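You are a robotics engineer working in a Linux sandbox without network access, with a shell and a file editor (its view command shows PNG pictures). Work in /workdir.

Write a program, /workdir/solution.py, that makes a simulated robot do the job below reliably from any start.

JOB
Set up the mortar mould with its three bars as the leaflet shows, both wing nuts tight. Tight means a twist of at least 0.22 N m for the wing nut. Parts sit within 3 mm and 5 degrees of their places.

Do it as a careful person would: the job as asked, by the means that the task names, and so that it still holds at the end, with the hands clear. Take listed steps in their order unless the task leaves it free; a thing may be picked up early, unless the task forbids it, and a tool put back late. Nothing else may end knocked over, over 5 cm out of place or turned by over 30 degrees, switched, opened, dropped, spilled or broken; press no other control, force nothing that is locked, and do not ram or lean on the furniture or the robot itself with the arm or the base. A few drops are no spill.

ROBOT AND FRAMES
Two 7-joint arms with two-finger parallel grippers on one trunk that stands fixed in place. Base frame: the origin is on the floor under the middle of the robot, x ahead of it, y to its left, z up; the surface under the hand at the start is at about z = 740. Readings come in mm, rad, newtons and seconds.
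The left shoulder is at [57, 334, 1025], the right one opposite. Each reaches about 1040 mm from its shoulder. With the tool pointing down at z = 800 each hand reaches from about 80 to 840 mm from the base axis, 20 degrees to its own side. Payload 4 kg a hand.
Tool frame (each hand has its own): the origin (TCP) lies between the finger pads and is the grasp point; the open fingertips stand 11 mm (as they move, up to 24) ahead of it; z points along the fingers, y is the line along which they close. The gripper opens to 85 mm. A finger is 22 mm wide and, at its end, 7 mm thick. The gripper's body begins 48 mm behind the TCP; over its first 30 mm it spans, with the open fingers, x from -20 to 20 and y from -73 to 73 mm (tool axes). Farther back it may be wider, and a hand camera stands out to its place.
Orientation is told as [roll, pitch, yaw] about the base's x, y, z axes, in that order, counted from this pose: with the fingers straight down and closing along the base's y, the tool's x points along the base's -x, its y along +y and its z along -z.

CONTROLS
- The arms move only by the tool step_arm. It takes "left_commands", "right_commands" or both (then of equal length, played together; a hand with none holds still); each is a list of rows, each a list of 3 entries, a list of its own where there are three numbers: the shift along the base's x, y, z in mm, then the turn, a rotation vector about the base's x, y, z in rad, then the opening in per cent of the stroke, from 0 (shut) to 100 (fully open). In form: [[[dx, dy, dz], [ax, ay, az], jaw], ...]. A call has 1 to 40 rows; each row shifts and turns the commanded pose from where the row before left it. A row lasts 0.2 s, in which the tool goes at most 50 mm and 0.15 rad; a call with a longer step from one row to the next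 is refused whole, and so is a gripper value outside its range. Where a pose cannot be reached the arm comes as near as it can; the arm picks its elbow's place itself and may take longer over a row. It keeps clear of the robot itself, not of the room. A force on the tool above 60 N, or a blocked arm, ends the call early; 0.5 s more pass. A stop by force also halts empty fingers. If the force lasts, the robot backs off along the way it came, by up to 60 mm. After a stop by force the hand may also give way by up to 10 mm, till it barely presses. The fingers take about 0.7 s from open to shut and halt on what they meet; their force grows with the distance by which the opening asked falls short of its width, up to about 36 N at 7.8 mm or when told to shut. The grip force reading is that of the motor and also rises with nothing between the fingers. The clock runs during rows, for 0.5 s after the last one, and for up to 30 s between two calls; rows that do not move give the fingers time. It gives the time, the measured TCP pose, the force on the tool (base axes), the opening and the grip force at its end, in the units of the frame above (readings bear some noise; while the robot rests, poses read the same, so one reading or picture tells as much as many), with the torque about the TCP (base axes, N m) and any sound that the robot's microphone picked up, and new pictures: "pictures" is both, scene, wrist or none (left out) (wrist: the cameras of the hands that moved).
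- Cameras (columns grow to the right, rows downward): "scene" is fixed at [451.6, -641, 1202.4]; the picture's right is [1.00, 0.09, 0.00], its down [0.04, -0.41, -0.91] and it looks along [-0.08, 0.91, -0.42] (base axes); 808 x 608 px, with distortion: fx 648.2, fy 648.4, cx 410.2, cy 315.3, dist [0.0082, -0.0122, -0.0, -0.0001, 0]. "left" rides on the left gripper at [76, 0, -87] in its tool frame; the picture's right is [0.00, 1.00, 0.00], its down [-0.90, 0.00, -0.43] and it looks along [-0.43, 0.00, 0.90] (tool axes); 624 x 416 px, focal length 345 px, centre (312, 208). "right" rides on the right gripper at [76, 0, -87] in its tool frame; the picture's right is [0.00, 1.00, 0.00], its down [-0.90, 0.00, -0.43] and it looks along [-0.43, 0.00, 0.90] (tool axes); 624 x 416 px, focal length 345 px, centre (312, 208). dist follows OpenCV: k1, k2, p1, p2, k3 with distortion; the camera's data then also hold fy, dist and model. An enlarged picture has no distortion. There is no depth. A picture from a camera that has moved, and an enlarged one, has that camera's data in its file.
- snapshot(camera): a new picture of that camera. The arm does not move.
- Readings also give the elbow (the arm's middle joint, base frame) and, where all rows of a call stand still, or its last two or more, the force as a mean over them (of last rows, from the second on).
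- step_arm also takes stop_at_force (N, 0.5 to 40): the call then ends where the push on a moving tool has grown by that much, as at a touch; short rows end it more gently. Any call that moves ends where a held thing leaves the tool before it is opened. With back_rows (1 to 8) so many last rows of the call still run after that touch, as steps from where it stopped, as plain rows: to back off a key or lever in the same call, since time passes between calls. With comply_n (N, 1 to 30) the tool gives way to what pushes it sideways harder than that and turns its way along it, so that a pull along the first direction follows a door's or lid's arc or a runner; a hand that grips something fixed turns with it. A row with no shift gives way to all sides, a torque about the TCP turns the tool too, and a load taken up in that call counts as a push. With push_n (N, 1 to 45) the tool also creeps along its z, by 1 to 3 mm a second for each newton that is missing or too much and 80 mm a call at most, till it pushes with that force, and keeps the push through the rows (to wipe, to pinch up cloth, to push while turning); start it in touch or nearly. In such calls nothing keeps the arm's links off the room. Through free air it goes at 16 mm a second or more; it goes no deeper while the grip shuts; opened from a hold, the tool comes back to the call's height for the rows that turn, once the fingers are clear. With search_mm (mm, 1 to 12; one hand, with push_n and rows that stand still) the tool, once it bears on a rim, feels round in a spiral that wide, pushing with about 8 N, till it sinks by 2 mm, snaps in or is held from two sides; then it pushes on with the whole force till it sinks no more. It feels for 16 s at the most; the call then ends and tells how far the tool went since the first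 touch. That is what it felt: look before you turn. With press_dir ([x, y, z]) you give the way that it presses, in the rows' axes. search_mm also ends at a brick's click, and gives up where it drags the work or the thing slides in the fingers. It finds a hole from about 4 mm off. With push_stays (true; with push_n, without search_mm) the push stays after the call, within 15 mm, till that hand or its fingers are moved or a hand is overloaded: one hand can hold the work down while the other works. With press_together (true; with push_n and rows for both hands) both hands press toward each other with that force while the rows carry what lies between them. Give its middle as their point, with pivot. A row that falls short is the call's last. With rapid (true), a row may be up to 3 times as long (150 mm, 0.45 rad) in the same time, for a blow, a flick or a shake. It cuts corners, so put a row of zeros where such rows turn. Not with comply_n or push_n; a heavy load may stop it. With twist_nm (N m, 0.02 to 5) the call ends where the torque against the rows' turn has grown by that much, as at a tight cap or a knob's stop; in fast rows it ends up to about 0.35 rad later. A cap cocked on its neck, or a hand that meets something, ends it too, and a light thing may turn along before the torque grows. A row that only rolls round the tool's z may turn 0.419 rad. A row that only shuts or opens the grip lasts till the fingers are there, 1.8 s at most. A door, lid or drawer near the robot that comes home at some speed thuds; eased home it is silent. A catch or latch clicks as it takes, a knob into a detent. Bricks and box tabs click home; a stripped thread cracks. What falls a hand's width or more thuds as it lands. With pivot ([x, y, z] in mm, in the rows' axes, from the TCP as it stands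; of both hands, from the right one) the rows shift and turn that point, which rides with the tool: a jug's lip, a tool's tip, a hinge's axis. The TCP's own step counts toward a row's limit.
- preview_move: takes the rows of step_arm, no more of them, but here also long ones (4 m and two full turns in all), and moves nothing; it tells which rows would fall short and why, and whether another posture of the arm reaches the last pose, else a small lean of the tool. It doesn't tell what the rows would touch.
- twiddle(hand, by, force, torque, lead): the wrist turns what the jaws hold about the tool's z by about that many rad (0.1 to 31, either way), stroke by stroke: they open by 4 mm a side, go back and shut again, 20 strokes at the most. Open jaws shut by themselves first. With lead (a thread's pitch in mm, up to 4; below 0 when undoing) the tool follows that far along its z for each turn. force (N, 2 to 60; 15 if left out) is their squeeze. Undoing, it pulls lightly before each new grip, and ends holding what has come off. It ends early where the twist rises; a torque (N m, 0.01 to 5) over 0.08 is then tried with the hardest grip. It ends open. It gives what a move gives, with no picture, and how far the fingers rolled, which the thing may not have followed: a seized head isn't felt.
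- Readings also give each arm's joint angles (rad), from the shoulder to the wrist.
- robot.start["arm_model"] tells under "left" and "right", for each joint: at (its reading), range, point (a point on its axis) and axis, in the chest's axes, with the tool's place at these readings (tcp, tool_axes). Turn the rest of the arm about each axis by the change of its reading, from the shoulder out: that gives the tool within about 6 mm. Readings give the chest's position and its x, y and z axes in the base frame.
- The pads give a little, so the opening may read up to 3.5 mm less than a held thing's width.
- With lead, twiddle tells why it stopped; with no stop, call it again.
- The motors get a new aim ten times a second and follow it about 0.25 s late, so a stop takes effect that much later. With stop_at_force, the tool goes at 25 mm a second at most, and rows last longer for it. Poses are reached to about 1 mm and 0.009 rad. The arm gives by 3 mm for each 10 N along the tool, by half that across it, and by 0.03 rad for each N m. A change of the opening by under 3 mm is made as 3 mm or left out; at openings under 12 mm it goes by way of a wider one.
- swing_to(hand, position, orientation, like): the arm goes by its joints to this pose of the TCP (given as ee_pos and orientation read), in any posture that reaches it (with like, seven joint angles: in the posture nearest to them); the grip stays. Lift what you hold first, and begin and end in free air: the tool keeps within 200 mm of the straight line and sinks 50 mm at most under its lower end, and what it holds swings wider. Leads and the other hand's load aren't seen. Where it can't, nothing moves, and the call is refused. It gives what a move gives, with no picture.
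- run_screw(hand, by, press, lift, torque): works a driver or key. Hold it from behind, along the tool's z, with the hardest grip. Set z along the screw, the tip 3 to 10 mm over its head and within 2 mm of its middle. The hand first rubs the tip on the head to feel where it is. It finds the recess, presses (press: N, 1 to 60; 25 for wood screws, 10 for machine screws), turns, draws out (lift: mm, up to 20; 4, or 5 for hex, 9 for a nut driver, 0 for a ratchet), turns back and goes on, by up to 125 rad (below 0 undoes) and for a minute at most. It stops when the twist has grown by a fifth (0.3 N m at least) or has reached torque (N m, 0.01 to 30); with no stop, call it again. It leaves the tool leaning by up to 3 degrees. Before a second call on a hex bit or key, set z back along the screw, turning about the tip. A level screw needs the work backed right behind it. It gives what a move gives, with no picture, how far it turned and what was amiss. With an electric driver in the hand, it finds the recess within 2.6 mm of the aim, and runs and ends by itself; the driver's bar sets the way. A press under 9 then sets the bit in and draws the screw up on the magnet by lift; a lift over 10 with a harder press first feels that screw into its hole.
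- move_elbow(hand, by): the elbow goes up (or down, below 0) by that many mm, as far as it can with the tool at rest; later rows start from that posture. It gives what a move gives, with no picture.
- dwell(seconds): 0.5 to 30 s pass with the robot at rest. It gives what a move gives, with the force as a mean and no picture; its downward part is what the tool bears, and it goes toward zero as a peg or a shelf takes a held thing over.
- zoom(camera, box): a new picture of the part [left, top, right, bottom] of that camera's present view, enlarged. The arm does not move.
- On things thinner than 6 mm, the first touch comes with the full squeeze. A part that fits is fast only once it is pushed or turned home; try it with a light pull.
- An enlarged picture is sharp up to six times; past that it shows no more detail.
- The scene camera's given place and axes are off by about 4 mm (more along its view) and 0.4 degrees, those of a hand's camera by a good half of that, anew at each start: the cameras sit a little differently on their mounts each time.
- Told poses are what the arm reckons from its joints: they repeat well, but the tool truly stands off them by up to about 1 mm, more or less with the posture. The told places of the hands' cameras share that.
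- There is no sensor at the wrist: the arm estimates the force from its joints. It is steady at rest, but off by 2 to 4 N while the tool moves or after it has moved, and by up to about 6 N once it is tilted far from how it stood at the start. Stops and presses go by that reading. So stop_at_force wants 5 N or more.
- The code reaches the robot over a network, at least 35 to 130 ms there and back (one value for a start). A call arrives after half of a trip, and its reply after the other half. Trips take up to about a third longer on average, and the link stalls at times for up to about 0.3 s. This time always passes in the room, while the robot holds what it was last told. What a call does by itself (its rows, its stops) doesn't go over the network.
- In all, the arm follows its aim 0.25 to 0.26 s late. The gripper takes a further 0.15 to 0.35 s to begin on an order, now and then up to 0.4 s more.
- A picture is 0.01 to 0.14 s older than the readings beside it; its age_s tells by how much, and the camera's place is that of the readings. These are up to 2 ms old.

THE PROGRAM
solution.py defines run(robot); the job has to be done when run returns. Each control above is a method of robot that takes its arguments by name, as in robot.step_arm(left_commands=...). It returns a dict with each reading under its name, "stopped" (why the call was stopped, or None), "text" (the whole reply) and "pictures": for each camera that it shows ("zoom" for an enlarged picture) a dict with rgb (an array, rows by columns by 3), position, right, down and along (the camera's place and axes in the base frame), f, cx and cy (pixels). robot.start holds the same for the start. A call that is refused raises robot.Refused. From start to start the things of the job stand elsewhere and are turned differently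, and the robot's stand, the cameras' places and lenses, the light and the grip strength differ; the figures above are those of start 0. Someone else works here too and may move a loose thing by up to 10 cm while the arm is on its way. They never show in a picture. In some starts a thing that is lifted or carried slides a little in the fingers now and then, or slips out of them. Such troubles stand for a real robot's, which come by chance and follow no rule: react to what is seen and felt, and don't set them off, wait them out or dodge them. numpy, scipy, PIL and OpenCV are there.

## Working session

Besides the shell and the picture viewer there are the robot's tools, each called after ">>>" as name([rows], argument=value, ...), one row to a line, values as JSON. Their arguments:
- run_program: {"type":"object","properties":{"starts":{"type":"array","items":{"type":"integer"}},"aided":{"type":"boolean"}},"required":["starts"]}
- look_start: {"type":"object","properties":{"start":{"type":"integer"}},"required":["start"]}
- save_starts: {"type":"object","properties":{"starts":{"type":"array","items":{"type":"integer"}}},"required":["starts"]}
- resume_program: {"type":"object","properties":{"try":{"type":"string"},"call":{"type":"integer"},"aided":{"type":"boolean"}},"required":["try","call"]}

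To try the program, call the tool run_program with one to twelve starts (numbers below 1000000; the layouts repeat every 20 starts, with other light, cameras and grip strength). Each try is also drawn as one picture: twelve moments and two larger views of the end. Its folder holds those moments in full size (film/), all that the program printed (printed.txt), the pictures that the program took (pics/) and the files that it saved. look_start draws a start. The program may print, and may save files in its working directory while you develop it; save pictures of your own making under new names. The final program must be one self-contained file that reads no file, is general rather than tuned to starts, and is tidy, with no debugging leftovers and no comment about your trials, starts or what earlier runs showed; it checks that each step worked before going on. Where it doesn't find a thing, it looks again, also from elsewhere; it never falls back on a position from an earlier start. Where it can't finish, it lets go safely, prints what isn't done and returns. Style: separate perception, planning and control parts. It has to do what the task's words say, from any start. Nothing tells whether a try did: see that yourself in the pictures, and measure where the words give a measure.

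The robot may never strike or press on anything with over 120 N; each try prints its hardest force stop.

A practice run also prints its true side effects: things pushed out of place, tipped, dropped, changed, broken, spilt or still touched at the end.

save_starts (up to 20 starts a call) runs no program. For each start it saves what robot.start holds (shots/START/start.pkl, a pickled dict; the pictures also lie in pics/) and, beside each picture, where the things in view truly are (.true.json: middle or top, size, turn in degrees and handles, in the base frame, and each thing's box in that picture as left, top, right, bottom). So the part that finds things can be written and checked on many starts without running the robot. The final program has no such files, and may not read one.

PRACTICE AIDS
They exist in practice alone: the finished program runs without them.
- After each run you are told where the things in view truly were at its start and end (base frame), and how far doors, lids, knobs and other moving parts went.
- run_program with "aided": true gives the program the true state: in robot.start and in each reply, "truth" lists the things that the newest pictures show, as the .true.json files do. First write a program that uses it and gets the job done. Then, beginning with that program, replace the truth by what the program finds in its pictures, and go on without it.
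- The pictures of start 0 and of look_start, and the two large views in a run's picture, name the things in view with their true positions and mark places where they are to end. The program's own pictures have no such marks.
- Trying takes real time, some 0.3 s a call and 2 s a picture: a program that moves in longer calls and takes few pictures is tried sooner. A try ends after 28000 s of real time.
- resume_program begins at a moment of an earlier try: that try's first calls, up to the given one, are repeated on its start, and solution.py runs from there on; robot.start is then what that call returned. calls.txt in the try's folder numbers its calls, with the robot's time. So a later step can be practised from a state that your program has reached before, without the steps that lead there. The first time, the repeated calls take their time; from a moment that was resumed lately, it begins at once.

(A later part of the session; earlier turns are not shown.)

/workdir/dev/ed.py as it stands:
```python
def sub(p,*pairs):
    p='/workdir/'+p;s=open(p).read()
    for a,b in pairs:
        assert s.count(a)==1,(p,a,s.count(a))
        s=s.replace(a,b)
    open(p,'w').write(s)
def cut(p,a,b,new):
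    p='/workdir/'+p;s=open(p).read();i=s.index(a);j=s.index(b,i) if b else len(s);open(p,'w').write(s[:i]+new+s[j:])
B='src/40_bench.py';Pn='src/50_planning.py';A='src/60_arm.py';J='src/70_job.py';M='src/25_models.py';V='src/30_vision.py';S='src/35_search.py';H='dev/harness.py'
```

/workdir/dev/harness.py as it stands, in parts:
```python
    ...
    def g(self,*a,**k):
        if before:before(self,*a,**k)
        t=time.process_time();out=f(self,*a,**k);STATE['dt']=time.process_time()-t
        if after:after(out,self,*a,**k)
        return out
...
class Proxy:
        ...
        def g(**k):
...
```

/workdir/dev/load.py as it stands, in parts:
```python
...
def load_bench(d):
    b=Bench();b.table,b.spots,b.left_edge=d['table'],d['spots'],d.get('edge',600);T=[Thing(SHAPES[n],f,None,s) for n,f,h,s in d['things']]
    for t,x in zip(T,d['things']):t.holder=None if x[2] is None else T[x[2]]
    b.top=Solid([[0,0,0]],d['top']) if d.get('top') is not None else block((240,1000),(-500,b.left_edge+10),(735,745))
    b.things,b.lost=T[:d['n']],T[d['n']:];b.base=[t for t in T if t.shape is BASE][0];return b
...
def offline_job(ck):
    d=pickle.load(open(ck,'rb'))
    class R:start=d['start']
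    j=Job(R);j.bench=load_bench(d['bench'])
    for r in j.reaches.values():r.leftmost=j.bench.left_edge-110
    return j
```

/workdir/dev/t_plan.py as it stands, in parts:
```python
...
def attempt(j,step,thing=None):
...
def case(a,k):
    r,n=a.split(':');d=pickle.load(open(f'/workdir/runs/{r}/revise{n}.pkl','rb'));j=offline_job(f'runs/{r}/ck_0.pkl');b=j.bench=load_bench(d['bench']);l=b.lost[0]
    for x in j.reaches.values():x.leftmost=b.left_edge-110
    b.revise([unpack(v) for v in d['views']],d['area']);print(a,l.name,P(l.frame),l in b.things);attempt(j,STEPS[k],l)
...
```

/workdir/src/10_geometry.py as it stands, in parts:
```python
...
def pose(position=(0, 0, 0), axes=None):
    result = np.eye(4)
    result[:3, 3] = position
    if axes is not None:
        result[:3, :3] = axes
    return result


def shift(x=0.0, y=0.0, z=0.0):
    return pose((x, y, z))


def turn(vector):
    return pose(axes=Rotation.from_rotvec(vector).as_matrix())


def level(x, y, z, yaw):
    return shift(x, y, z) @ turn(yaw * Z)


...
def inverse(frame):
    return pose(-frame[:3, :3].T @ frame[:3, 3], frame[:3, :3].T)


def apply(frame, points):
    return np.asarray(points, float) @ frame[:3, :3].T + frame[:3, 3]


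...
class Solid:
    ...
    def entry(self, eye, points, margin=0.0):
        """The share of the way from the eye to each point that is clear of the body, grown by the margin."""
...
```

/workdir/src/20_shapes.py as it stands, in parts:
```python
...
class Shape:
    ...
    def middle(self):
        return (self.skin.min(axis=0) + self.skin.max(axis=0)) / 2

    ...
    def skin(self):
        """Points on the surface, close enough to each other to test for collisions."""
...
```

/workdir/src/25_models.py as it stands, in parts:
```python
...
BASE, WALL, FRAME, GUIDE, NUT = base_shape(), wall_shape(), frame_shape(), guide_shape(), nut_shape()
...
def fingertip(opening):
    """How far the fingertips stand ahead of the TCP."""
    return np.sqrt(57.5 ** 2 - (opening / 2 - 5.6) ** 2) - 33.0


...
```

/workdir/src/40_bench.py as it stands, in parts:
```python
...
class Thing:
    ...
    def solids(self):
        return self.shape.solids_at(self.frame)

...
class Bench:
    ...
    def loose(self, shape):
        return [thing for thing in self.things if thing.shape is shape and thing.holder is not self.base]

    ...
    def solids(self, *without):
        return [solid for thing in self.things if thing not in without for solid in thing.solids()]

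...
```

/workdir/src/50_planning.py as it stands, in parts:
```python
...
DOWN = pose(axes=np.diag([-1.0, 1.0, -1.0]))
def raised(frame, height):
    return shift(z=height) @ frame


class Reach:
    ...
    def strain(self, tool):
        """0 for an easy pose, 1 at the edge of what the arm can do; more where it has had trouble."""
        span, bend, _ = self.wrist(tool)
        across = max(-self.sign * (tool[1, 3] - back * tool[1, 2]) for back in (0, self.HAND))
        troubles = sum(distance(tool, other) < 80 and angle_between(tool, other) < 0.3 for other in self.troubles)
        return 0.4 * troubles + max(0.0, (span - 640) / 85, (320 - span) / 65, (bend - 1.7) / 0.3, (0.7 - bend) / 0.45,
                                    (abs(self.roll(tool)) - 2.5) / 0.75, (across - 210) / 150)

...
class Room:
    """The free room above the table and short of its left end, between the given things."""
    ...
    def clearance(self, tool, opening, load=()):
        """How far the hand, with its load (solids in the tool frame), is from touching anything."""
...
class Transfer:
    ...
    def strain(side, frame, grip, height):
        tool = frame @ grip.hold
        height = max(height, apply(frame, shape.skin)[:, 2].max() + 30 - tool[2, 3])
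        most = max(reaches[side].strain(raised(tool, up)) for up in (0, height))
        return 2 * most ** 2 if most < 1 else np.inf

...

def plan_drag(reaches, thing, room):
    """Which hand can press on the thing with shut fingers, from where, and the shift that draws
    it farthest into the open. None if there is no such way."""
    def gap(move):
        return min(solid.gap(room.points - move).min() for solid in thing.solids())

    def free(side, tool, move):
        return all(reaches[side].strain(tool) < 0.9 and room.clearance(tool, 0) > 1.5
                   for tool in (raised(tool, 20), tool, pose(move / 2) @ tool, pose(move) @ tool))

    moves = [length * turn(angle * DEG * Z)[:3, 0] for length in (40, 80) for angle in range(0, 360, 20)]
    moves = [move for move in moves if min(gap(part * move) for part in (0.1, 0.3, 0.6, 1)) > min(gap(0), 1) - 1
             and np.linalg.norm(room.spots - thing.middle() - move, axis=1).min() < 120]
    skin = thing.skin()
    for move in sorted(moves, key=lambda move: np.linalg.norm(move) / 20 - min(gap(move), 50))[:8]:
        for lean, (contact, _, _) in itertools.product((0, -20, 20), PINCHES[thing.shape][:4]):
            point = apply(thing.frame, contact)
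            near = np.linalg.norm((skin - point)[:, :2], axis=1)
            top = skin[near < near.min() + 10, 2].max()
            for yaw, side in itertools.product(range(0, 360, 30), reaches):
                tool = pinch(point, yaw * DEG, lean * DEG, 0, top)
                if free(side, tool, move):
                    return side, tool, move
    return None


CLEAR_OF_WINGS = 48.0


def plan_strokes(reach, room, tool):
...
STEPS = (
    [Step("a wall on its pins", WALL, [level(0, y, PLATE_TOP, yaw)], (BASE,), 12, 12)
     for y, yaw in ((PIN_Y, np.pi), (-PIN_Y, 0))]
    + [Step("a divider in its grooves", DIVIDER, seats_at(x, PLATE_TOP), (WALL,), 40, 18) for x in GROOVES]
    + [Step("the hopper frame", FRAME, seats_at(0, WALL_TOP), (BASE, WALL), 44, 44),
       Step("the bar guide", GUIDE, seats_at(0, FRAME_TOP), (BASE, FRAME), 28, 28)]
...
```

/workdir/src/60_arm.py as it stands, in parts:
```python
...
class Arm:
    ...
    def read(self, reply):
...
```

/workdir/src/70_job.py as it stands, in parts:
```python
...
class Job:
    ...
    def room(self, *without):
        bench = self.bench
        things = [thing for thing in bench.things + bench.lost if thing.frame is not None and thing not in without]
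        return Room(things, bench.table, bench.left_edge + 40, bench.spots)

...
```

```bash
cd /workdir && python3 - <<'E'
exec(open('dev/ed.py').read())
cut(Pn,'def plan_drag','CLEAR_OF_WINGS','''def plan_drag(reaches, thing, room):
    """Which hand can press on the thing with shut fingers, from where, and the shift that draws
    it farthest into the open. None if there is no such way."""
    def gap(move):
        return min(solid.gap(room.points - move).min() for solid in thing.solids())

    def free(side, tool, move):
        return all(reaches[side].strain(tool) < 0.9 and room.clearance(tool, 0) > 1.5
                   for tool in (raised(tool, 20), tool, pose(move / 2) @ tool, pose(move) @ tool))

    def top_over(point):
        shares = [solid.entry(point + 500 * Z, point[None])[0] for solid in thing.solids()]
        return point + 500 * (1 - min(shares)) * Z

    moves = [length * turn(angle * DEG * Z)[:3, 0] for length in (40, 80) for angle in range(0, 360, 20)]
    moves = [move for move in moves if min(gap(part * move) for part in (0.1, 0.3, 0.6, 1)) > min(gap(0), 1) - 1
             and np.linalg.norm(room.spots - thing.middle() - move, axis=1).min() < 120]
    inner = [solid.corners.mean(axis=0) for solid in thing.solids()] + list(apply(thing.frame, thing.shape.core))
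    spots = [top_over(point) for point in sorted(inner, key=lambda point: np.linalg.norm(point - thing.middle()))]
    own = Room([thing])
    presses = [level(*spot, yaw * DEG) @ DOWN @ turn(lean * DEG * Y) @ shift(x=-11 * np.sign(lean), z=-fingertip(0))
               for lean in (0, -20, 20, -35, 35) for spot in spots for yaw in range(0, 360, 30)]
    presses = [tool for tool in presses if own.clearance(raised(tool, 5), 0) > 0 and room.clearance(tool, 0) > 1.5]
    moves.sort(key=lambda move: np.linalg.norm(move) / 20 - min(gap(move), 50))
    return next(((side, tool, move) for move in moves[:8] for tool in presses for side in reaches
                 if free(side, tool, move)), None)


''')
E
python3 - <<'E'
exec(open('/workdir/dev/t_plan.py').read())
for lean in (-35,0,35):
    t=level(0,0,0,0)@DOWN@turn(lean*DEG*Y)@shift(x=-11*np.sign(lean),z=-fingertip(0));print(lean,apply(t,[(x,0,fingertip(0)) for x in(-11,11)]).round(1).tolist())
case('029_start2:19',9)
print('guide');j=offline_job('runs/022_start1/ck_7.pkl');g=j.bench.loose(GUIDE)[0];g.frame=level(473,77,740,-92*DEG);attempt(j,STEPS[7])
E
```

```text
-35 [[0.0, 0.0, 0.0], [-18.0, 0.0, -12.6]]
0 [[11.0, 0.0, 0.0], [-11.0, 0.0, 0.0]]
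35 [[18.0, 0.0, -12.6], [0.0, 0.0, 0.0]]
029_start2:19 wing nut [478.2 48.4 764.0 | 124.4 0.0 167.3] True
 drag ('left', '[483.1 34.9 787.6 | 180.0 20.0 -90.0]', array([-14., -79.,   0.])) 2.3s
 move left 0.89 39.6 51.6 [468.1 -13.4 775.2 | -180.0 -15.0 -102.7] -> [369.2 234.7 748.4 | 90.0 0.0 -120.0] 3.1s
 move right 4.08 39.6 51.6 [348.5 246.6 764.7 | 180.0 40.0 150.0] -> [360.0 150.0 740.0 | 0.0 0.0 90.0] 0.6s
 build left 0.87 [360.0 150.0 767.4 | 180.0 0.0 -90.0] 0.0s
guide
 drag ('left', '[473.0 77.0 775.5 | 180.0 0.0 180.0]', array([-61.,  51.,   0.])) 10.3s
 build right 0.01 [411.7 128.4 767.4 | 180.0 0.0 88.0] 0.3s
```

```bash
cd /workdir && sed -i 's/shift(x=-11 \* np.sign(lean), z=-fingertip(0))/shift(x=11 * np.sign(lean), z=-fingertip(0))/' src/50_planning.py && python3 - <<'E'
exec(open('/workdir/dev/t_plan.py').read())
case('029_start2:19',9);case('029_start3:4',4)
E
grep -n "def with_drops" -A32 dev/harness.py | cut -c1-200; grep -n "def dev_run" -A22 dev/harness.py | cut -c1-200
```

```text
029_start2:19 wing nut [478.2 48.4 764.0 | 124.4 0.0 167.3] True
 drag None 2.5s
029_start3:4 divider [524.8 122.7 775.0 | -89.9 17.5 12.5] True
 move left 2.51 39.8 45.8 [522.2 142.6 817.4 | -179.9 0.0 12.5] -> [469.5 424.3 763.4 | -90.0 -0.0 102.5] 12.1s
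 move left 1.05 7.7 19.7 [466.5 423.7 778.3 | -180.0 40.0 12.5] -> [630.0 510.0 740.0 | 0.0 0.0 0.0] 0.4s
 build left 0.00 [630.0 510.0 791.5 | 180.0 0.0 -90.0] 0.0s
103:def with_drops(robot,salt,first=.7,again=.2,late=0):
104-    DROP.update(first=first,again=again,late=late,rng=np.random.default_rng([salt,int(robot.start['pictures']['left']['rgb'].sum())]))
105-def dev_run(robot,ck=None,first=0,last=99,prepare=None):
106-    try:
107-        job=begin(robot,ck);steps=job.tasks()[first:last]
108-        if prepare:prepare(job)
109-        while steps:
110-            DROP['done']=0;save(job,first);log('==',first,steps[0][0]);first+=1
111-            if not job.carry_out(*steps[0]):break
112-            steps.pop(0)
113-        job.withdraw()
114-        print("Not done: " + "; ".join(t for t,_ in steps) if steps else "The mould is set up.")
115-        log('cpu',time.process_time(),'elbow y',STATE['elbow'],'edge',job.bench.left_edge)
116-    except Exception:log(traceback.format_exc());_print('CRASH')
105:def dev_run(robot,ck=None,first=0,last=99,prepare=None):
106-    try:
107-        job=begin(robot,ck);steps=job.tasks()[first:last]
108-        if prepare:prepare(job)
109-        while steps:
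110-            DROP['done']=0;save(job,first);log('==',first,steps[0][0]);first+=1
111-            if not job.carry_out(*steps[0]):break
112-            steps.pop(0)
113-        job.withdraw()
114-        print("Not done: " + "; ".join(t for t,_ in steps) if steps else "The mould is set up.")
115-        log('cpu',time.process_time(),'elbow y',STATE['elbow'],'edge',job.bench.left_edge)
116-    except Exception:log(traceback.format_exc());_print('CRASH')
```

```bash
cd /workdir && cat > /tmp/t3.py <<'E'
exec(open('/workdir/dev/t_plan.py').read())
for a,f in (('029_start2:19',(478.2,48.4,764.0,124.4,0.0,167.3)),):
    r,n=a.split(':');d=pickle.load(open(f'/workdir/runs/{r}/revise{n}.pkl','rb'));j=offline_job(f'runs/{r}/ck_0.pkl');b=j.bench=load_bench(d['bench']);l=thing=b.lost[0]
    b.put(l,pose(f[:3],Rotation.from_euler('xyz',f[3:],degrees=True).as_matrix()));room=j.room(l);I=inverse(b.base.frame);skin=l.skin();own=Room([l])
    def top_over(point):
        shares = [solid.entry(point + 500 * Z, point[None])[0] for solid in thing.solids()]
        return point + 500 * (1 - min(shares)) * Z
    inner = [solid.corners.mean(axis=0) for solid in thing.solids()] + list(apply(thing.frame, thing.shape.core))
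    for p in inner[:6]:
        s=top_over(p);o=[]
        for lean in(0,20,35):
            T=[level(*s,y*DEG)@DOWN@turn(lean*DEG*Y)@shift(x=11*np.sign(lean),z=-fingertip(0)) for y in range(0,360,30)];t=max(T,key=lambda t:room.clearance(t,0))
            o.append('%.1f/%.1f/%.1f'%(room.clearance(t,0),room.clearance(raised(t,20),0),own.clearance(raised(t,5),0)))
        print(apply(I,s).round(),o)
E
python3 /tmp/t3.py
```

```text
[-103.  -32.   31.] ['-5.7/-4.5/4.6', '-5.6/-5.3/4.0', '-4.0/-4.1/3.6']
[-101.  -18.   20.] ['-11.7/-6.1/-0.9', '-6.6/-5.5/1.7', '-6.1/-5.9/2.0']
[-93. -43.  20.] ['-4.3/-0.1/-0.3', '-1.1/-4.3/0.4', '-3.2/-2.6/0.8']
[-105.  -29.   29.] ['-6.3/-4.6/2.5', '-5.7/-5.5/2.0', '-5.0/-4.8/2.0']
[-102.  -33.   31.] ['-5.4/-4.2/4.7', '-5.0/-5.3/4.3', '-4.1/-4.7/3.6']
[-104.  -36.   27.] ['-4.9/-2.5/0.8', '-4.7/-3.8/1.3', '-1.6/-6.3/1.7']
```

```bash
cd /workdir && ./devsol "with_drops(robot,3,.45,.1,.3);dev_run(robot)" >/dev/null; sed -n '/^DROP/,/^def with_drops/p' dev/harness.py | cut -c1-180
```

```text
DROP={'first':0,'again':0,'rng':None,'done':0}
_go=Job.go
def go(self,arm,goal):
    rng=DROP['rng']
    if arm.load and rng and DROP['done']<2 and rng.random()<(DROP['again'] if DROP['done'] else DROP['first']):
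        DROP['done']+=1
        poses=route(arm.reach,arm.aim,goal,arm.joints[6],self.room(arm.load),arm.opening,arm.load.shape.solids_at(inverse(arm.hold)))
        rows=arm.rows(poses+[goal]*3);k=int(rng.integers(0,len(rows)-2)) if rng.random()>DROP.get('late',0) else int(rng.integers(max(0,len(rows)-14),len(rows)-3))
        arm.set_jaws(arm.grip.width+14);rows=rows[:k]+[[m,s,arm.jaw] for m,s,_ in rows[k:k+3]]
        log('DROP',arm.load,'at row',k)
        arm.play(rows);raise Setback('injected drop went unnoticed')
    _go(self,arm,goal)
Job.go=go
class Proxy:
    def __init__(s,r):s.r=r;s.start=r.start;s.Refused=r.Refused
    def __getattr__(s,n):
        f=getattr(s.r,n)
        def g(**k):
            STATE['calls']+=1;out=f(**k);STATE['t']=out.get('time',STATE['t']);STATE['last']=out
            if out.get('truth'):STATE['truth']=out['truth']
            side='left' if 'left_commands' in k else 'right'
            if out.get('stopped') or 'out of reach' in out.get('text',''):log('  !',n,out.get('stopped'),[l for l in out['text'].split('\n') if 'reach' in l],out.get(side+'_ee_pos'
            if 'search_mm' in k:log('  search',[l for l in out['text'].split('\n') if not l.startswith(('left','right','chest','time'))],out[side+'_ee_pos'])
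            if n=='preview_move' and 'short' in out['text']:log('  preview',out['text'])
            STATE['elbow']=max(STATE.get('elbow',0),out.get('left_elbow',[0,0])[1])
            heard=[l for l in out.get('text','').split('\n') if 'sound' in l or 'heard' in l]
            if heard:log('  ~',heard)
            return out
        return g
def save(job,tag):
    d=dict(calls=STATE['calls'],start={k:v for k,v in job.start.items() if k!='truth'},bench=dump_bench(job.bench),measurer=job.measurer and job.measurer.side,
      arms={s:dict(aim=a.aim,jaw=a.jaw,lens=a.camera.lens,wood=a.camera.wood) for s,a in job.arms.items()})
    d['start']['pictures']={c:{k:v for k,v in p.items() if k!='rgb'} for c,p in d['start']['pictures'].items()}
    pickle.dump(d,open(f'ck_{tag}.pkl','wb'))
def begin(robot,ck=None):
    r=Proxy(robot)
    if ck is None:
        job=Job(r);job.start=r.start;return job
    d=pickle.load(open(ck,'rb'));r.start=d['start'];job=Job(r);job.start=r.start;STATE['calls']=d['calls']
    job.bench=load_bench(d['bench']);job.measurer=job.arms.get(d['measurer']);job.reaches['left'].leftmost=job.reaches['right'].leftmost=job.bench.left_edge-110
    for s,a in job.arms.items():
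        x=d['arms'][s];a.aim,a.jaw,a.camera.lens,a.camera.wood=x['aim'],x['jaw'],x['lens'],x['wood']
        a.rest(1)
    return job
def with_drops(robot,salt,first=.7,again=.2,late=0):
```

>>> run_program(starts=[17,13,6,2,3,8], aided=true)

```text
start 17: the program ran to its end; ended at 1676 s after 729 calls; force stops 0; side effects: none; picture: runs/030_start17/film.png
truly, at the start (base frame, mm): mould base middle [631.0, 156.0, 788.0], turned 178.0 degrees; grooved wall middle [425.0, 495.0, 760.0], turned -92.0 degrees; grooved wall middle [479.0, 360.0, 760.0], turned -95.0 degrees; brass divider middle [580.0, 27.0, 766.0], turned -90.0 degrees; brass divider middle [581.0, -17.0, 766.0], turned -90.0 degrees; brass divider middle [581.0, -61.0, 766.0], turned -90.0 degrees; brass divider middle [581.0, -105.0, 766.0], turned -90.0 degrees; red hopper frame middle [705.0, 463.0, 748.0], turned -79.0 degrees; blue bar guide middle [401.0, 86.0, 746.0], turned -96.0 degrees; black collared bar middle [693.0, -55.0, 788.0], turned -113.0 degrees; yellow collared bar middle [671.0, -106.0, 788.0], turned -113.0 degrees; black collared bar middle [715.0, -5.0, 788.0], turned -113.0 degrees; wing nut middle [460.0, 62.0, 748.0], turned 171.0 degrees; wing nut middle [450.0, -163.0, 748.0], turned 21.0 degrees; divider holder middle [581.0, -39.0, 749.0], turned -90.0 degrees; bar holder middle [693.0, -55.0, 756.0], turned -113.0 degrees
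truly, at the end (base frame, mm): mould base middle [631.0, 156.0, 788.0], turned 178.0 degrees; grooved wall middle [630.0, 130.0, 772.0], turned -2.0 degrees; grooved wall middle [632.0, 182.0, 772.0], turned -2.0 degrees; brass divider middle [559.0, 158.0, 772.0], turned 178.0 degrees; brass divider middle [655.0, 155.0, 772.0], turned 178.0 degrees; brass divider middle [607.0, 157.0, 772.0], turned -2.0 degrees; red hopper frame middle [631.0, 156.0, 800.0], turned -2.0 degrees; blue bar guide middle [631.0, 156.0, 814.0], turned -2.0 degrees; black collared bar middle [693.0, -55.0, 788.0], turned -113.0 degrees; yellow collared bar middle [671.0, -106.0, 788.0], turned -113.0 degrees; black collared bar middle [715.0, -5.0, 788.0], turned -113.0 degrees; wing nut middle [573.0, 4.0, 765.0], turned -14.0 degrees
Setback with a wall on its pins: the left arm stopped: the wall slipped out.
Setback with a wall on its pins: the left arm stopped: the wall slipped out.
Setback with a wall on its pins: the left arm stopped: out of reach.
Setback with a wall on its pins: the left arm cannot go that way with the wall.
Setback with a wall on its pins: the left arm stopped: the wall slipped out.
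Setback with a divider in its grooves: the left arm stopped: the divider slipped out.
Setback with a divider in its grooves: the left arm stopped: the divider slipped out.
Setback with a divider in its grooves: the left arm stopped: the divider slipped out.
Setback with the hopper frame: the left arm stopped: the hopper frame slipped out.
Setback with a wing nut on its stud: the fingers missed the wing nut.
Setback with a wing nut on its stud: the left arm stopped: the wing nut slipped out.
Setback with a wing nut on its stud: the right arm stopped: the wing nut slipped out.
Setback with a wing nut on its stud: the fingers missed the wing nut.
Setback with both wing nuts tight: the fingers missed the wing nut.
Setback with both wing nuts tight: the fingers missed the wing nut.
Setback with both wing nuts tight: the fingers missed the wing nut.
Setback with both wing nuts tight: the fingers missed the wing nut.
Setback with both wing nuts tight: the fingers missed the wing nut.
Setback with both wing nuts tight: the fingers missed the wing nut.
Setback with both wing nuts tight: the fingers missed the wing nut.
Setback with both wing nuts tight: the fingers missed the wing nut.
Setback with both wing nuts tight: the fingers missed the wing nut.
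Setback with both wing nuts tight: the fingers missed the wing nut.
Not done: both wing nuts tight; the black bar in its hole; the yellow bar in its hole; the black bar in its hole

start 13: the program ran to its end; ended at 1932 s after 890 calls; force stops 0; side effects: none; picture: runs/030_start13/film.png
truly, at the start (base frame, mm): mould base middle [538.0, 211.0, 788.0], turned -87.0 degrees; grooved wall middle [385.0, 462.0, 760.0], turned -122.0 degrees; grooved wall middle [238.0, 330.0, 760.0], turned -96.0 degrees; brass divider middle [363.0, -39.0, 766.0], turned -74.0 degrees; brass divider middle [375.0, -81.0, 766.0], turned -74.0 degrees; brass divider middle [387.0, -123.0, 766.0], turned -74.0 degrees; brass divider middle [398.0, -166.0, 766.0], turned -74.0 degrees; red hopper frame middle [521.0, 496.0, 748.0], turned -76.0 degrees; blue bar guide middle [343.0, 155.0, 746.0], turned 117.0 degrees; black collared bar middle [554.0, -20.0, 788.0], turned -100.0 degrees; yellow collared bar middle [545.0, -74.0, 788.0], turned -100.0 degrees; black collared bar middle [564.0, 34.0, 788.0], turned -100.0 degrees; wing nut middle [474.0, -228.0, 748.0], turned -30.0 degrees; wing nut middle [746.0, -28.0, 748.0], turned 125.0 degrees; divider holder middle [381.0, -102.0, 749.0], turned -74.0 degrees; bar holder middle [554.0, -20.0, 756.0], turned -100.0 degrees
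truly, at the end (base frame, mm): mould base middle [538.0, 212.0, 788.0], turned -87.0 degrees; grooved wall middle [512.0, 210.0, 772.0], turned -87.0 degrees; grooved wall middle [564.0, 213.0, 772.0], turned 93.0 degrees; brass divider middle [538.0, 188.0, 772.0], turned -87.0 degrees; brass divider middle [536.0, 236.0, 772.0], turned -87.0 degrees; brass divider middle [533.0, 284.0, 772.0], turned -87.0 degrees; brass divider middle [541.0, 140.0, 772.0], turned -87.0 degrees; red hopper frame middle [538.0, 212.0, 800.0], turned -87.0 degrees; blue bar guide middle [537.0, 212.0, 814.0], turned 93.0 degrees; black collared bar middle [540.0, 164.0, 804.0], turned -87.0 degrees; yellow collared bar middle [538.0, 212.0, 804.0], turned -95.0 degrees; black collared bar middle [535.0, 260.0, 804.0], turned -87.0 degrees; wing nut middle [544.0, 102.0, 830.0], turned 99.0 degrees; wing nut middle [531.0, 322.0, 830.0], turned 44.0 degrees
Setback with a wall on its pins: the left arm stopped: the wall slipped out.
Setback with a divider in its grooves: the left arm stopped: the divider slipped out.
Setback with a divider in its grooves: the left arm stopped: the divider slipped out.
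Setback with a divider in its grooves: the left arm stopped: the divider slipped out.
Setback with a divider in its grooves: the left arm stopped: the divider slipped out.
Setback with a divider in its grooves: the left arm stopped: the divider slipped out.
Setback with a wing nut on its stud: the right arm stopped: the wing nut slipped out.
Setback with a wing nut on its stud: the right arm stopped: the wing nut slipped out.
The mould is set up.

start 6: the program ran to its end; ended at 2164 s after 941 calls; force stops 0; side effects: none; picture: runs/030_start6/film.png
truly, at the start (base frame, mm): mould base middle [548.0, 31.0, 788.0], turned -88.0 degrees; grooved wall middle [380.0, 110.0, 760.0], turned 62.0 degrees; grooved wall middle [475.0, 412.0, 760.0], turned 94.0 degrees; brass divider middle [429.0, -210.0, 766.0], turned -109.0 degrees; brass divider middle [415.0, -251.0, 766.0], turned -109.0 degrees; brass divider middle [400.0, -293.0, 766.0], turned -109.0 degrees; brass divider middle [386.0, -334.0, 766.0], turned -109.0 degrees; red hopper frame middle [605.0, 354.0, 748.0], turned -91.0 degrees; blue bar guide middle [465.0, -10.0, 746.0], turned -90.0 degrees; black collared bar middle [594.0, -220.0, 788.0], turned -104.0 degrees; yellow collared bar middle [581.0, -274.0, 788.0], turned -104.0 degrees; black collared bar middle [607.0, -167.0, 788.0], turned -104.0 degrees; wing nut middle [669.0, -208.0, 748.0], turned -98.0 degrees; wing nut middle [655.0, 9.0, 748.0], turned 36.0 degrees; divider holder middle [407.0, -272.0, 749.0], turned -109.0 degrees; bar holder middle [594.0, -220.0, 756.0], turned -104.0 degrees
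truly, at the end (base frame, mm): mould base middle [549.0, 31.0, 788.0], turned -88.0 degrees; grooved wall middle [523.0, 30.0, 772.0], turned -88.0 degrees; grooved wall middle [575.0, 32.0, 772.0], turned 92.0 degrees; brass divider middle [551.0, -41.0, 772.0], turned -87.0 degrees; brass divider middle [550.0, 7.0, 772.0], turned -88.0 degrees; brass divider middle [548.0, 55.0, 772.0], turned 92.0 degrees; brass divider middle [545.0, 103.0, 772.0], turned 92.0 degrees; red hopper frame middle [549.0, 31.0, 800.0], turned 92.0 degrees; blue bar guide middle [549.0, 31.0, 814.0], turned 92.0 degrees; black collared bar middle [547.0, 78.0, 804.0], turned 16.0 degrees; yellow collared bar middle [549.0, 30.0, 804.0], turned -92.0 degrees; black collared bar middle [550.0, -18.0, 804.0], turned 28.0 degrees; wing nut middle [544.0, 141.0, 830.0], turned 26.0 degrees; wing nut middle [553.0, -79.0, 830.0], turned -90.0 degrees; divider holder middle [407.0, -274.0, 749.0], turned -109.0 degrees; bar holder middle [594.0, -220.0, 756.0], turned -104.0 degrees
Setback with a wall on its pins: the right arm stopped: the wall slipped out.
Setback with a wall on its pins: the left arm stopped: the wall slipped out.
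Setback with the hopper frame: the left arm stopped: the hopper frame slipped out.
Setback with the bar guide: the left arm stopped: the bar guide slipped out.
Setback with a wing nut on its stud: the right arm stopped: the wing nut slipped out.
Setback with a wing nut on its stud: the right arm stopped: the wing nut slipped out.
Setback with a wing nut on its stud: the hand met something on its way down to the wing nut.
Setback with the black bar in its hole: the right arm stopped: the black bar slipped out.
Setback with the black bar in its hole: the right arm stopped: the black bar slipped out.
Setback with the black bar in its hole: the left arm stopped: the black bar slipped out.
The mould is set up.

start 2: the program ran to its end; ended at 2545 s after 1087 calls; force stops 0; side effects: none; picture: runs/030_start2/film.png
truly, at the start (base frame, mm): mould base middle [501.0, 158.0, 788.0], turned -119.0 degrees; grooved wall middle [318.0, 484.0, 760.0], turned -83.0 degrees; grooved wall middle [389.0, 418.0, 760.0], turned 85.0 degrees; brass divider middle [359.0, -34.0, 766.0], turned -61.0 degrees; brass divider middle [380.0, -73.0, 766.0], turned -61.0 degrees; brass divider middle [401.0, -111.0, 766.0], turned -61.0 degrees; brass divider middle [422.0, -150.0, 766.0], turned -61.0 degrees; red hopper frame middle [486.0, 459.0, 748.0], turned -105.0 degrees; blue bar guide middle [283.0, 174.0, 746.0], turned -74.0 degrees; black collared bar middle [566.0, -136.0, 788.0], turned -86.0 degrees; yellow collared bar middle [570.0, -191.0, 788.0], turned -86.0 degrees; black collared bar middle [562.0, -82.0, 788.0], turned -86.0 degrees; wing nut middle [511.0, -265.0, 748.0], turned 17.0 degrees; wing nut middle [307.0, -226.0, 748.0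], turned 109.0 degrees; divider holder middle [390.0, -92.0, 749.0], turned -61.0 degrees; bar holder middle [566.0, -136.0, 756.0], turned -86.0 degrees
truly, at the end (base frame, mm): mould base middle [500.0, 158.0, 788.0], turned -119.0 degrees; grooved wall middle [477.0, 171.0, 772.0], turned -119.0 degrees; grooved wall middle [523.0, 146.0, 772.0], turned 61.0 degrees; brass divider middle [535.0, 221.0, 772.0], turned -119.0 degrees; brass divider middle [512.0, 179.0, 772.0], turned -119.0 degrees; brass divider middle [489.0, 137.0, 772.0], turned -119.0 degrees; brass divider middle [465.0, 95.0, 772.0], turned -119.0 degrees; red hopper frame middle [500.0, 158.0, 800.0], turned -119.0 degrees; blue bar guide middle [500.0, 158.0, 814.0], turned -119.0 degrees; black collared bar middle [476.0, 117.0, 804.0], turned -122.0 degrees; yellow collared bar middle [500.0, 158.0, 804.0], turned 173.0 degrees; black collared bar middle [523.0, 200.0, 804.0], turned -85.0 degrees; wing nut middle [447.0, 62.0, 830.0], turned 47.0 degrees; wing nut middle [554.0, 255.0, 830.0], turned -174.0 degrees
Setback with a wall on its pins: the left arm stopped: the wall slipped out.
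Setback with a wall on its pins: the left arm stopped: the wall slipped out.
Setback with a wall on its pins: the wall is not where it was.
Setback with a wall on its pins: the left arm stopped: the wall slipped out.
Setback with a wall on its pins: the wall is not where it was.
Setback with a wall on its pins: the wall is not where it was.
Setback with a wall on its pins: the right arm stopped: the wall slipped out.
Setback with a wing nut on its stud: the right arm stopped: the wing nut slipped out.
Setback with a wing nut on its stud: the left arm stopped: the wing nut slipped out.
Setback with a wing nut on its stud: the left arm stopped: the wing nut slipped out.
Setback with a wing nut on its stud: the fingers missed the wing nut.
Setback with a wing nut on its stud: the fingers missed the wing nut.
Setback with a wing nut on its stud: the fingers missed the wing nut.
Setback with a wing nut on its stud: the fingers missed the wing nut.
Setback with the black bar in its hole: the right arm stopped: the black bar slipped out.
Setback with the black bar in its hole: the right arm stopped: the black bar slipped out.
Setback with the black bar in its hole: the black bar is not in its place.
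The mould is set up.

start 3: the program ran to its end; ended at 2759 s after 1198 calls; force stops 0; side effects: none; picture: runs/030_start3/film.png
truly, at the start (base frame, mm): mould base middle [500.0, 177.0, 788.0], turned -74.0 degrees; grooved wall middle [388.0, 91.0, 760.0], turned 93.0 degrees; grooved wall middle [634.0, 410.0, 760.0], turned 38.0 degrees; brass divider middle [480.0, -83.0, 766.0], turned -90.0 degrees; brass divider middle [480.0, -127.0, 766.0], turned -90.0 degrees; brass divider middle [481.0, -171.0, 766.0], turned -90.0 degrees; brass divider middle [481.0, -215.0, 766.0], turned -90.0 degrees; red hopper frame middle [659.0, 163.0, 748.0], turned -85.0 degrees; blue bar guide middle [567.0, -241.0, 746.0], turned 83.0 degrees; black collared bar middle [675.0, -216.0, 788.0], turned -108.0 degrees; yellow collared bar middle [658.0, -268.0, 788.0], turned -108.0 degrees; black collared bar middle [691.0, -164.0, 788.0], turned -108.0 degrees; wing nut middle [828.0, -190.0, 748.0], turned -118.0 degrees; wing nut middle [688.0, -15.0, 748.0], turned -146.0 degrees; divider holder middle [481.0, -149.0, 749.0], turned -90.0 degrees; bar holder middle [675.0, -216.0, 756.0], turned -108.0 degrees
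truly, at the end (base frame, mm): mould base middle [501.0, 177.0, 788.0], turned -74.0 degrees; grooved wall middle [476.0, 170.0, 772.0], turned -74.0 degrees; grooved wall middle [526.0, 184.0, 772.0], turned 106.0 degrees; brass divider middle [521.0, 108.0, 772.0], turned -74.0 degrees; brass divider middle [481.0, 247.0, 772.0], turned 106.0 degrees; brass divider middle [494.0, 200.0, 772.0], turned 107.0 degrees; red hopper frame middle [501.0, 177.0, 800.0], turned -74.0 degrees; blue bar guide middle [501.0, 177.0, 814.0], turned -74.0 degrees; black collared bar middle [488.0, 223.0, 804.0], turned -55.0 degrees; yellow collared bar middle [501.0, 177.0, 804.0], turned 71.0 degrees; black collared bar middle [514.0, 131.0, 804.0], turned -164.0 degrees; wing nut middle [470.0, 283.0, 830.0], turned 42.0 degrees; wing nut middle [531.0, 72.0, 830.0], turned 106.0 degrees; divider holder middle [480.0, -149.0, 749.0], turned -90.0 degrees
Setback with a wall on its pins: the left arm stopped: the wall slipped out.
Setback with a wall on its pins: the right arm stopped: out of reach.
Setback with a divider in its grooves: the left arm stopped: the divider slipped out.
Setback with a divider in its grooves: the right arm stopped: the divider slipped out.
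Setback with a divider in its grooves: the right arm stopped: the divider slipped out.
Setback with a wing nut on its stud: the left arm stopped: the wing nut slipped out.
Setback with a wing nut on its stud: the right arm stopped: the wing nut slipped out.
Setback with a wing nut on its stud: the fingers missed the wing nut.
Setback with a wing nut on its stud: the fingers missed the wing nut.
Setback with a wing nut on its stud: the fingers missed the wing nut.
Setback with a wing nut on its stud: the fingers missed the wing nut.
Setback with a wing nut on its stud: the fingers missed the wing nut.
Setback with a wing nut on its stud: the fingers missed the wing nut.
Setback with the yellow bar in its hole: the right arm stopped: the yellow bar slipped out.
Setback with the black bar in its hole: the right arm stopped: the black bar slipped out.
Setback with the black bar in its hole: the black bar does not go in.
The mould is set up.

start 8: the program ran to its end; ended at 6793 s after 2346 calls; force stops 0; side effects: none; picture: runs/030_start8/film.png
truly, at the start (base frame, mm): mould base middle [623.0, 96.0, 788.0], turned -71.0 degrees; grooved wall middle [421.0, 417.0, 760.0], turned 95.0 degrees; grooved wall middle [468.0, 322.0, 760.0], turned -96.0 degrees; brass divider middle [427.0, -117.0, 766.0], turned -82.0 degrees; brass divider middle [434.0, -160.0, 766.0], turned -82.0 degrees; brass divider middle [440.0, -204.0, 766.0], turned -82.0 degrees; brass divider middle [446.0, -247.0, 766.0], turned -82.0 degrees; red hopper frame middle [731.0, 407.0, 748.0], turned -163.0 degrees; blue bar guide middle [438.0, 79.0, 746.0], turned -84.0 degrees; black collared bar middle [655.0, -186.0, 788.0], turned -92.0 degrees; yellow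 collared bar middle [652.0, -241.0, 788.0], turned -92.0 degrees; black collared bar middle [657.0, -131.0, 788.0], turned -92.0 degrees; wing nut middle [369.0, 113.0, 748.0], turned -133.0 degrees; wing nut middle [519.0, -137.0, 748.0], turned 7.0 degrees; divider holder middle [437.0, -182.0, 749.0], turned -82.0 degrees; bar holder middle [655.0, -186.0, 756.0], turned -92.0 degrees
truly, at the end (base frame, mm): mould base middle [624.0, 96.0, 788.0], turned -72.0 degrees; grooved wall middle [599.0, 88.0, 772.0], turned -72.0 degrees; grooved wall middle [649.0, 104.0, 772.0], turned 108.0 degrees; brass divider middle [647.0, 28.0, 772.0], turned 108.0 degrees; brass divider middle [632.0, 73.0, 772.0], turned -72.0 degrees; brass divider middle [617.0, 119.0, 772.0], turned -72.0 degrees; brass divider middle [601.0, 164.0, 772.0], turned -72.0 degrees; red hopper frame middle [624.0, 95.0, 800.0], turned -72.0 degrees; blue bar guide middle [623.0, 95.0, 814.0], turned 108.0 degrees; black collared bar middle [638.0, 49.0, 804.0], turned 21.0 degrees; yellow collared bar middle [936.0, -191.0, 747.0], turned -74.0 degrees; black collared bar middle [620.0, -56.0, 747.0], turned -69.0 degrees; wing nut middle [589.0, 200.0, 830.0], turned 53.0 degrees; wing nut middle [658.0, -9.0, 830.0], turned 101.0 degrees; steel thumb nut middle [665.0, -555.0, 747.0], turned -90.0 degrees; divider holder middle [437.0, -182.0, 749.0], turned -82.0 degrees
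Setback with a wall on its pins: the left arm stopped: the wall slipped out.
Setback with a wall on its pins: the left arm stopped: the wall slipped out.
Setback with a wall on its pins: the left arm cannot go that way with the wall.
Setback with a divider in its grooves: the left arm stopped: the divider slipped out.
Setback with a divider in its grooves: the right arm stopped: the divider slipped out.
Setback with the hopper frame: the left arm stopped: the hopper frame slipped out.
Setback with the bar guide: the left arm stopped: the bar guide slipped out.
Setback with a wing nut on its stud: the right arm stopped: the wing nut slipped out.
Setback with a wing nut on its stud: the fingers missed the wing nut.
Setback with a wing nut on its stud: the left arm stopped: the wing nut slipped out.
Setback with a wing nut on its stud: the fingers missed the wing nut.
Setback with a wing nut on its stud: the fingers missed the wing nut.
Setback with a wing nut on its stud: the fingers missed the wing nut.
Setback with the black bar in its hole: the right arm stopped: the black bar slipped out.
Setback with the yellow bar in its hole: the right arm stopped: the yellow bar slipped out.
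Setback with the yellow bar in its hole: the yellow bar is not where it was.
Setback with the yellow bar in its hole: the yellow bar is not where it was.
Setback with the yellow bar in its hole: the yellow bar is not where it was.
Setback with the yellow bar in its hole: no hand can bring the yellow bar to its place.
Setback with the yellow bar in its hole: the yellow bar is not where it was.
Setback with the yellow bar in its hole: the yellow bar cannot be gripped where it lies.
Setback with the yellow bar in its hole: the yellow bar is not where it was.
Setback with the yellow bar in its hole: the yellow bar is not where it was.
Setback with the yellow bar in its hole: the yellow bar cannot be gripped where it lies.
Not done: the yellow bar in its hole; the black bar in its hole
```

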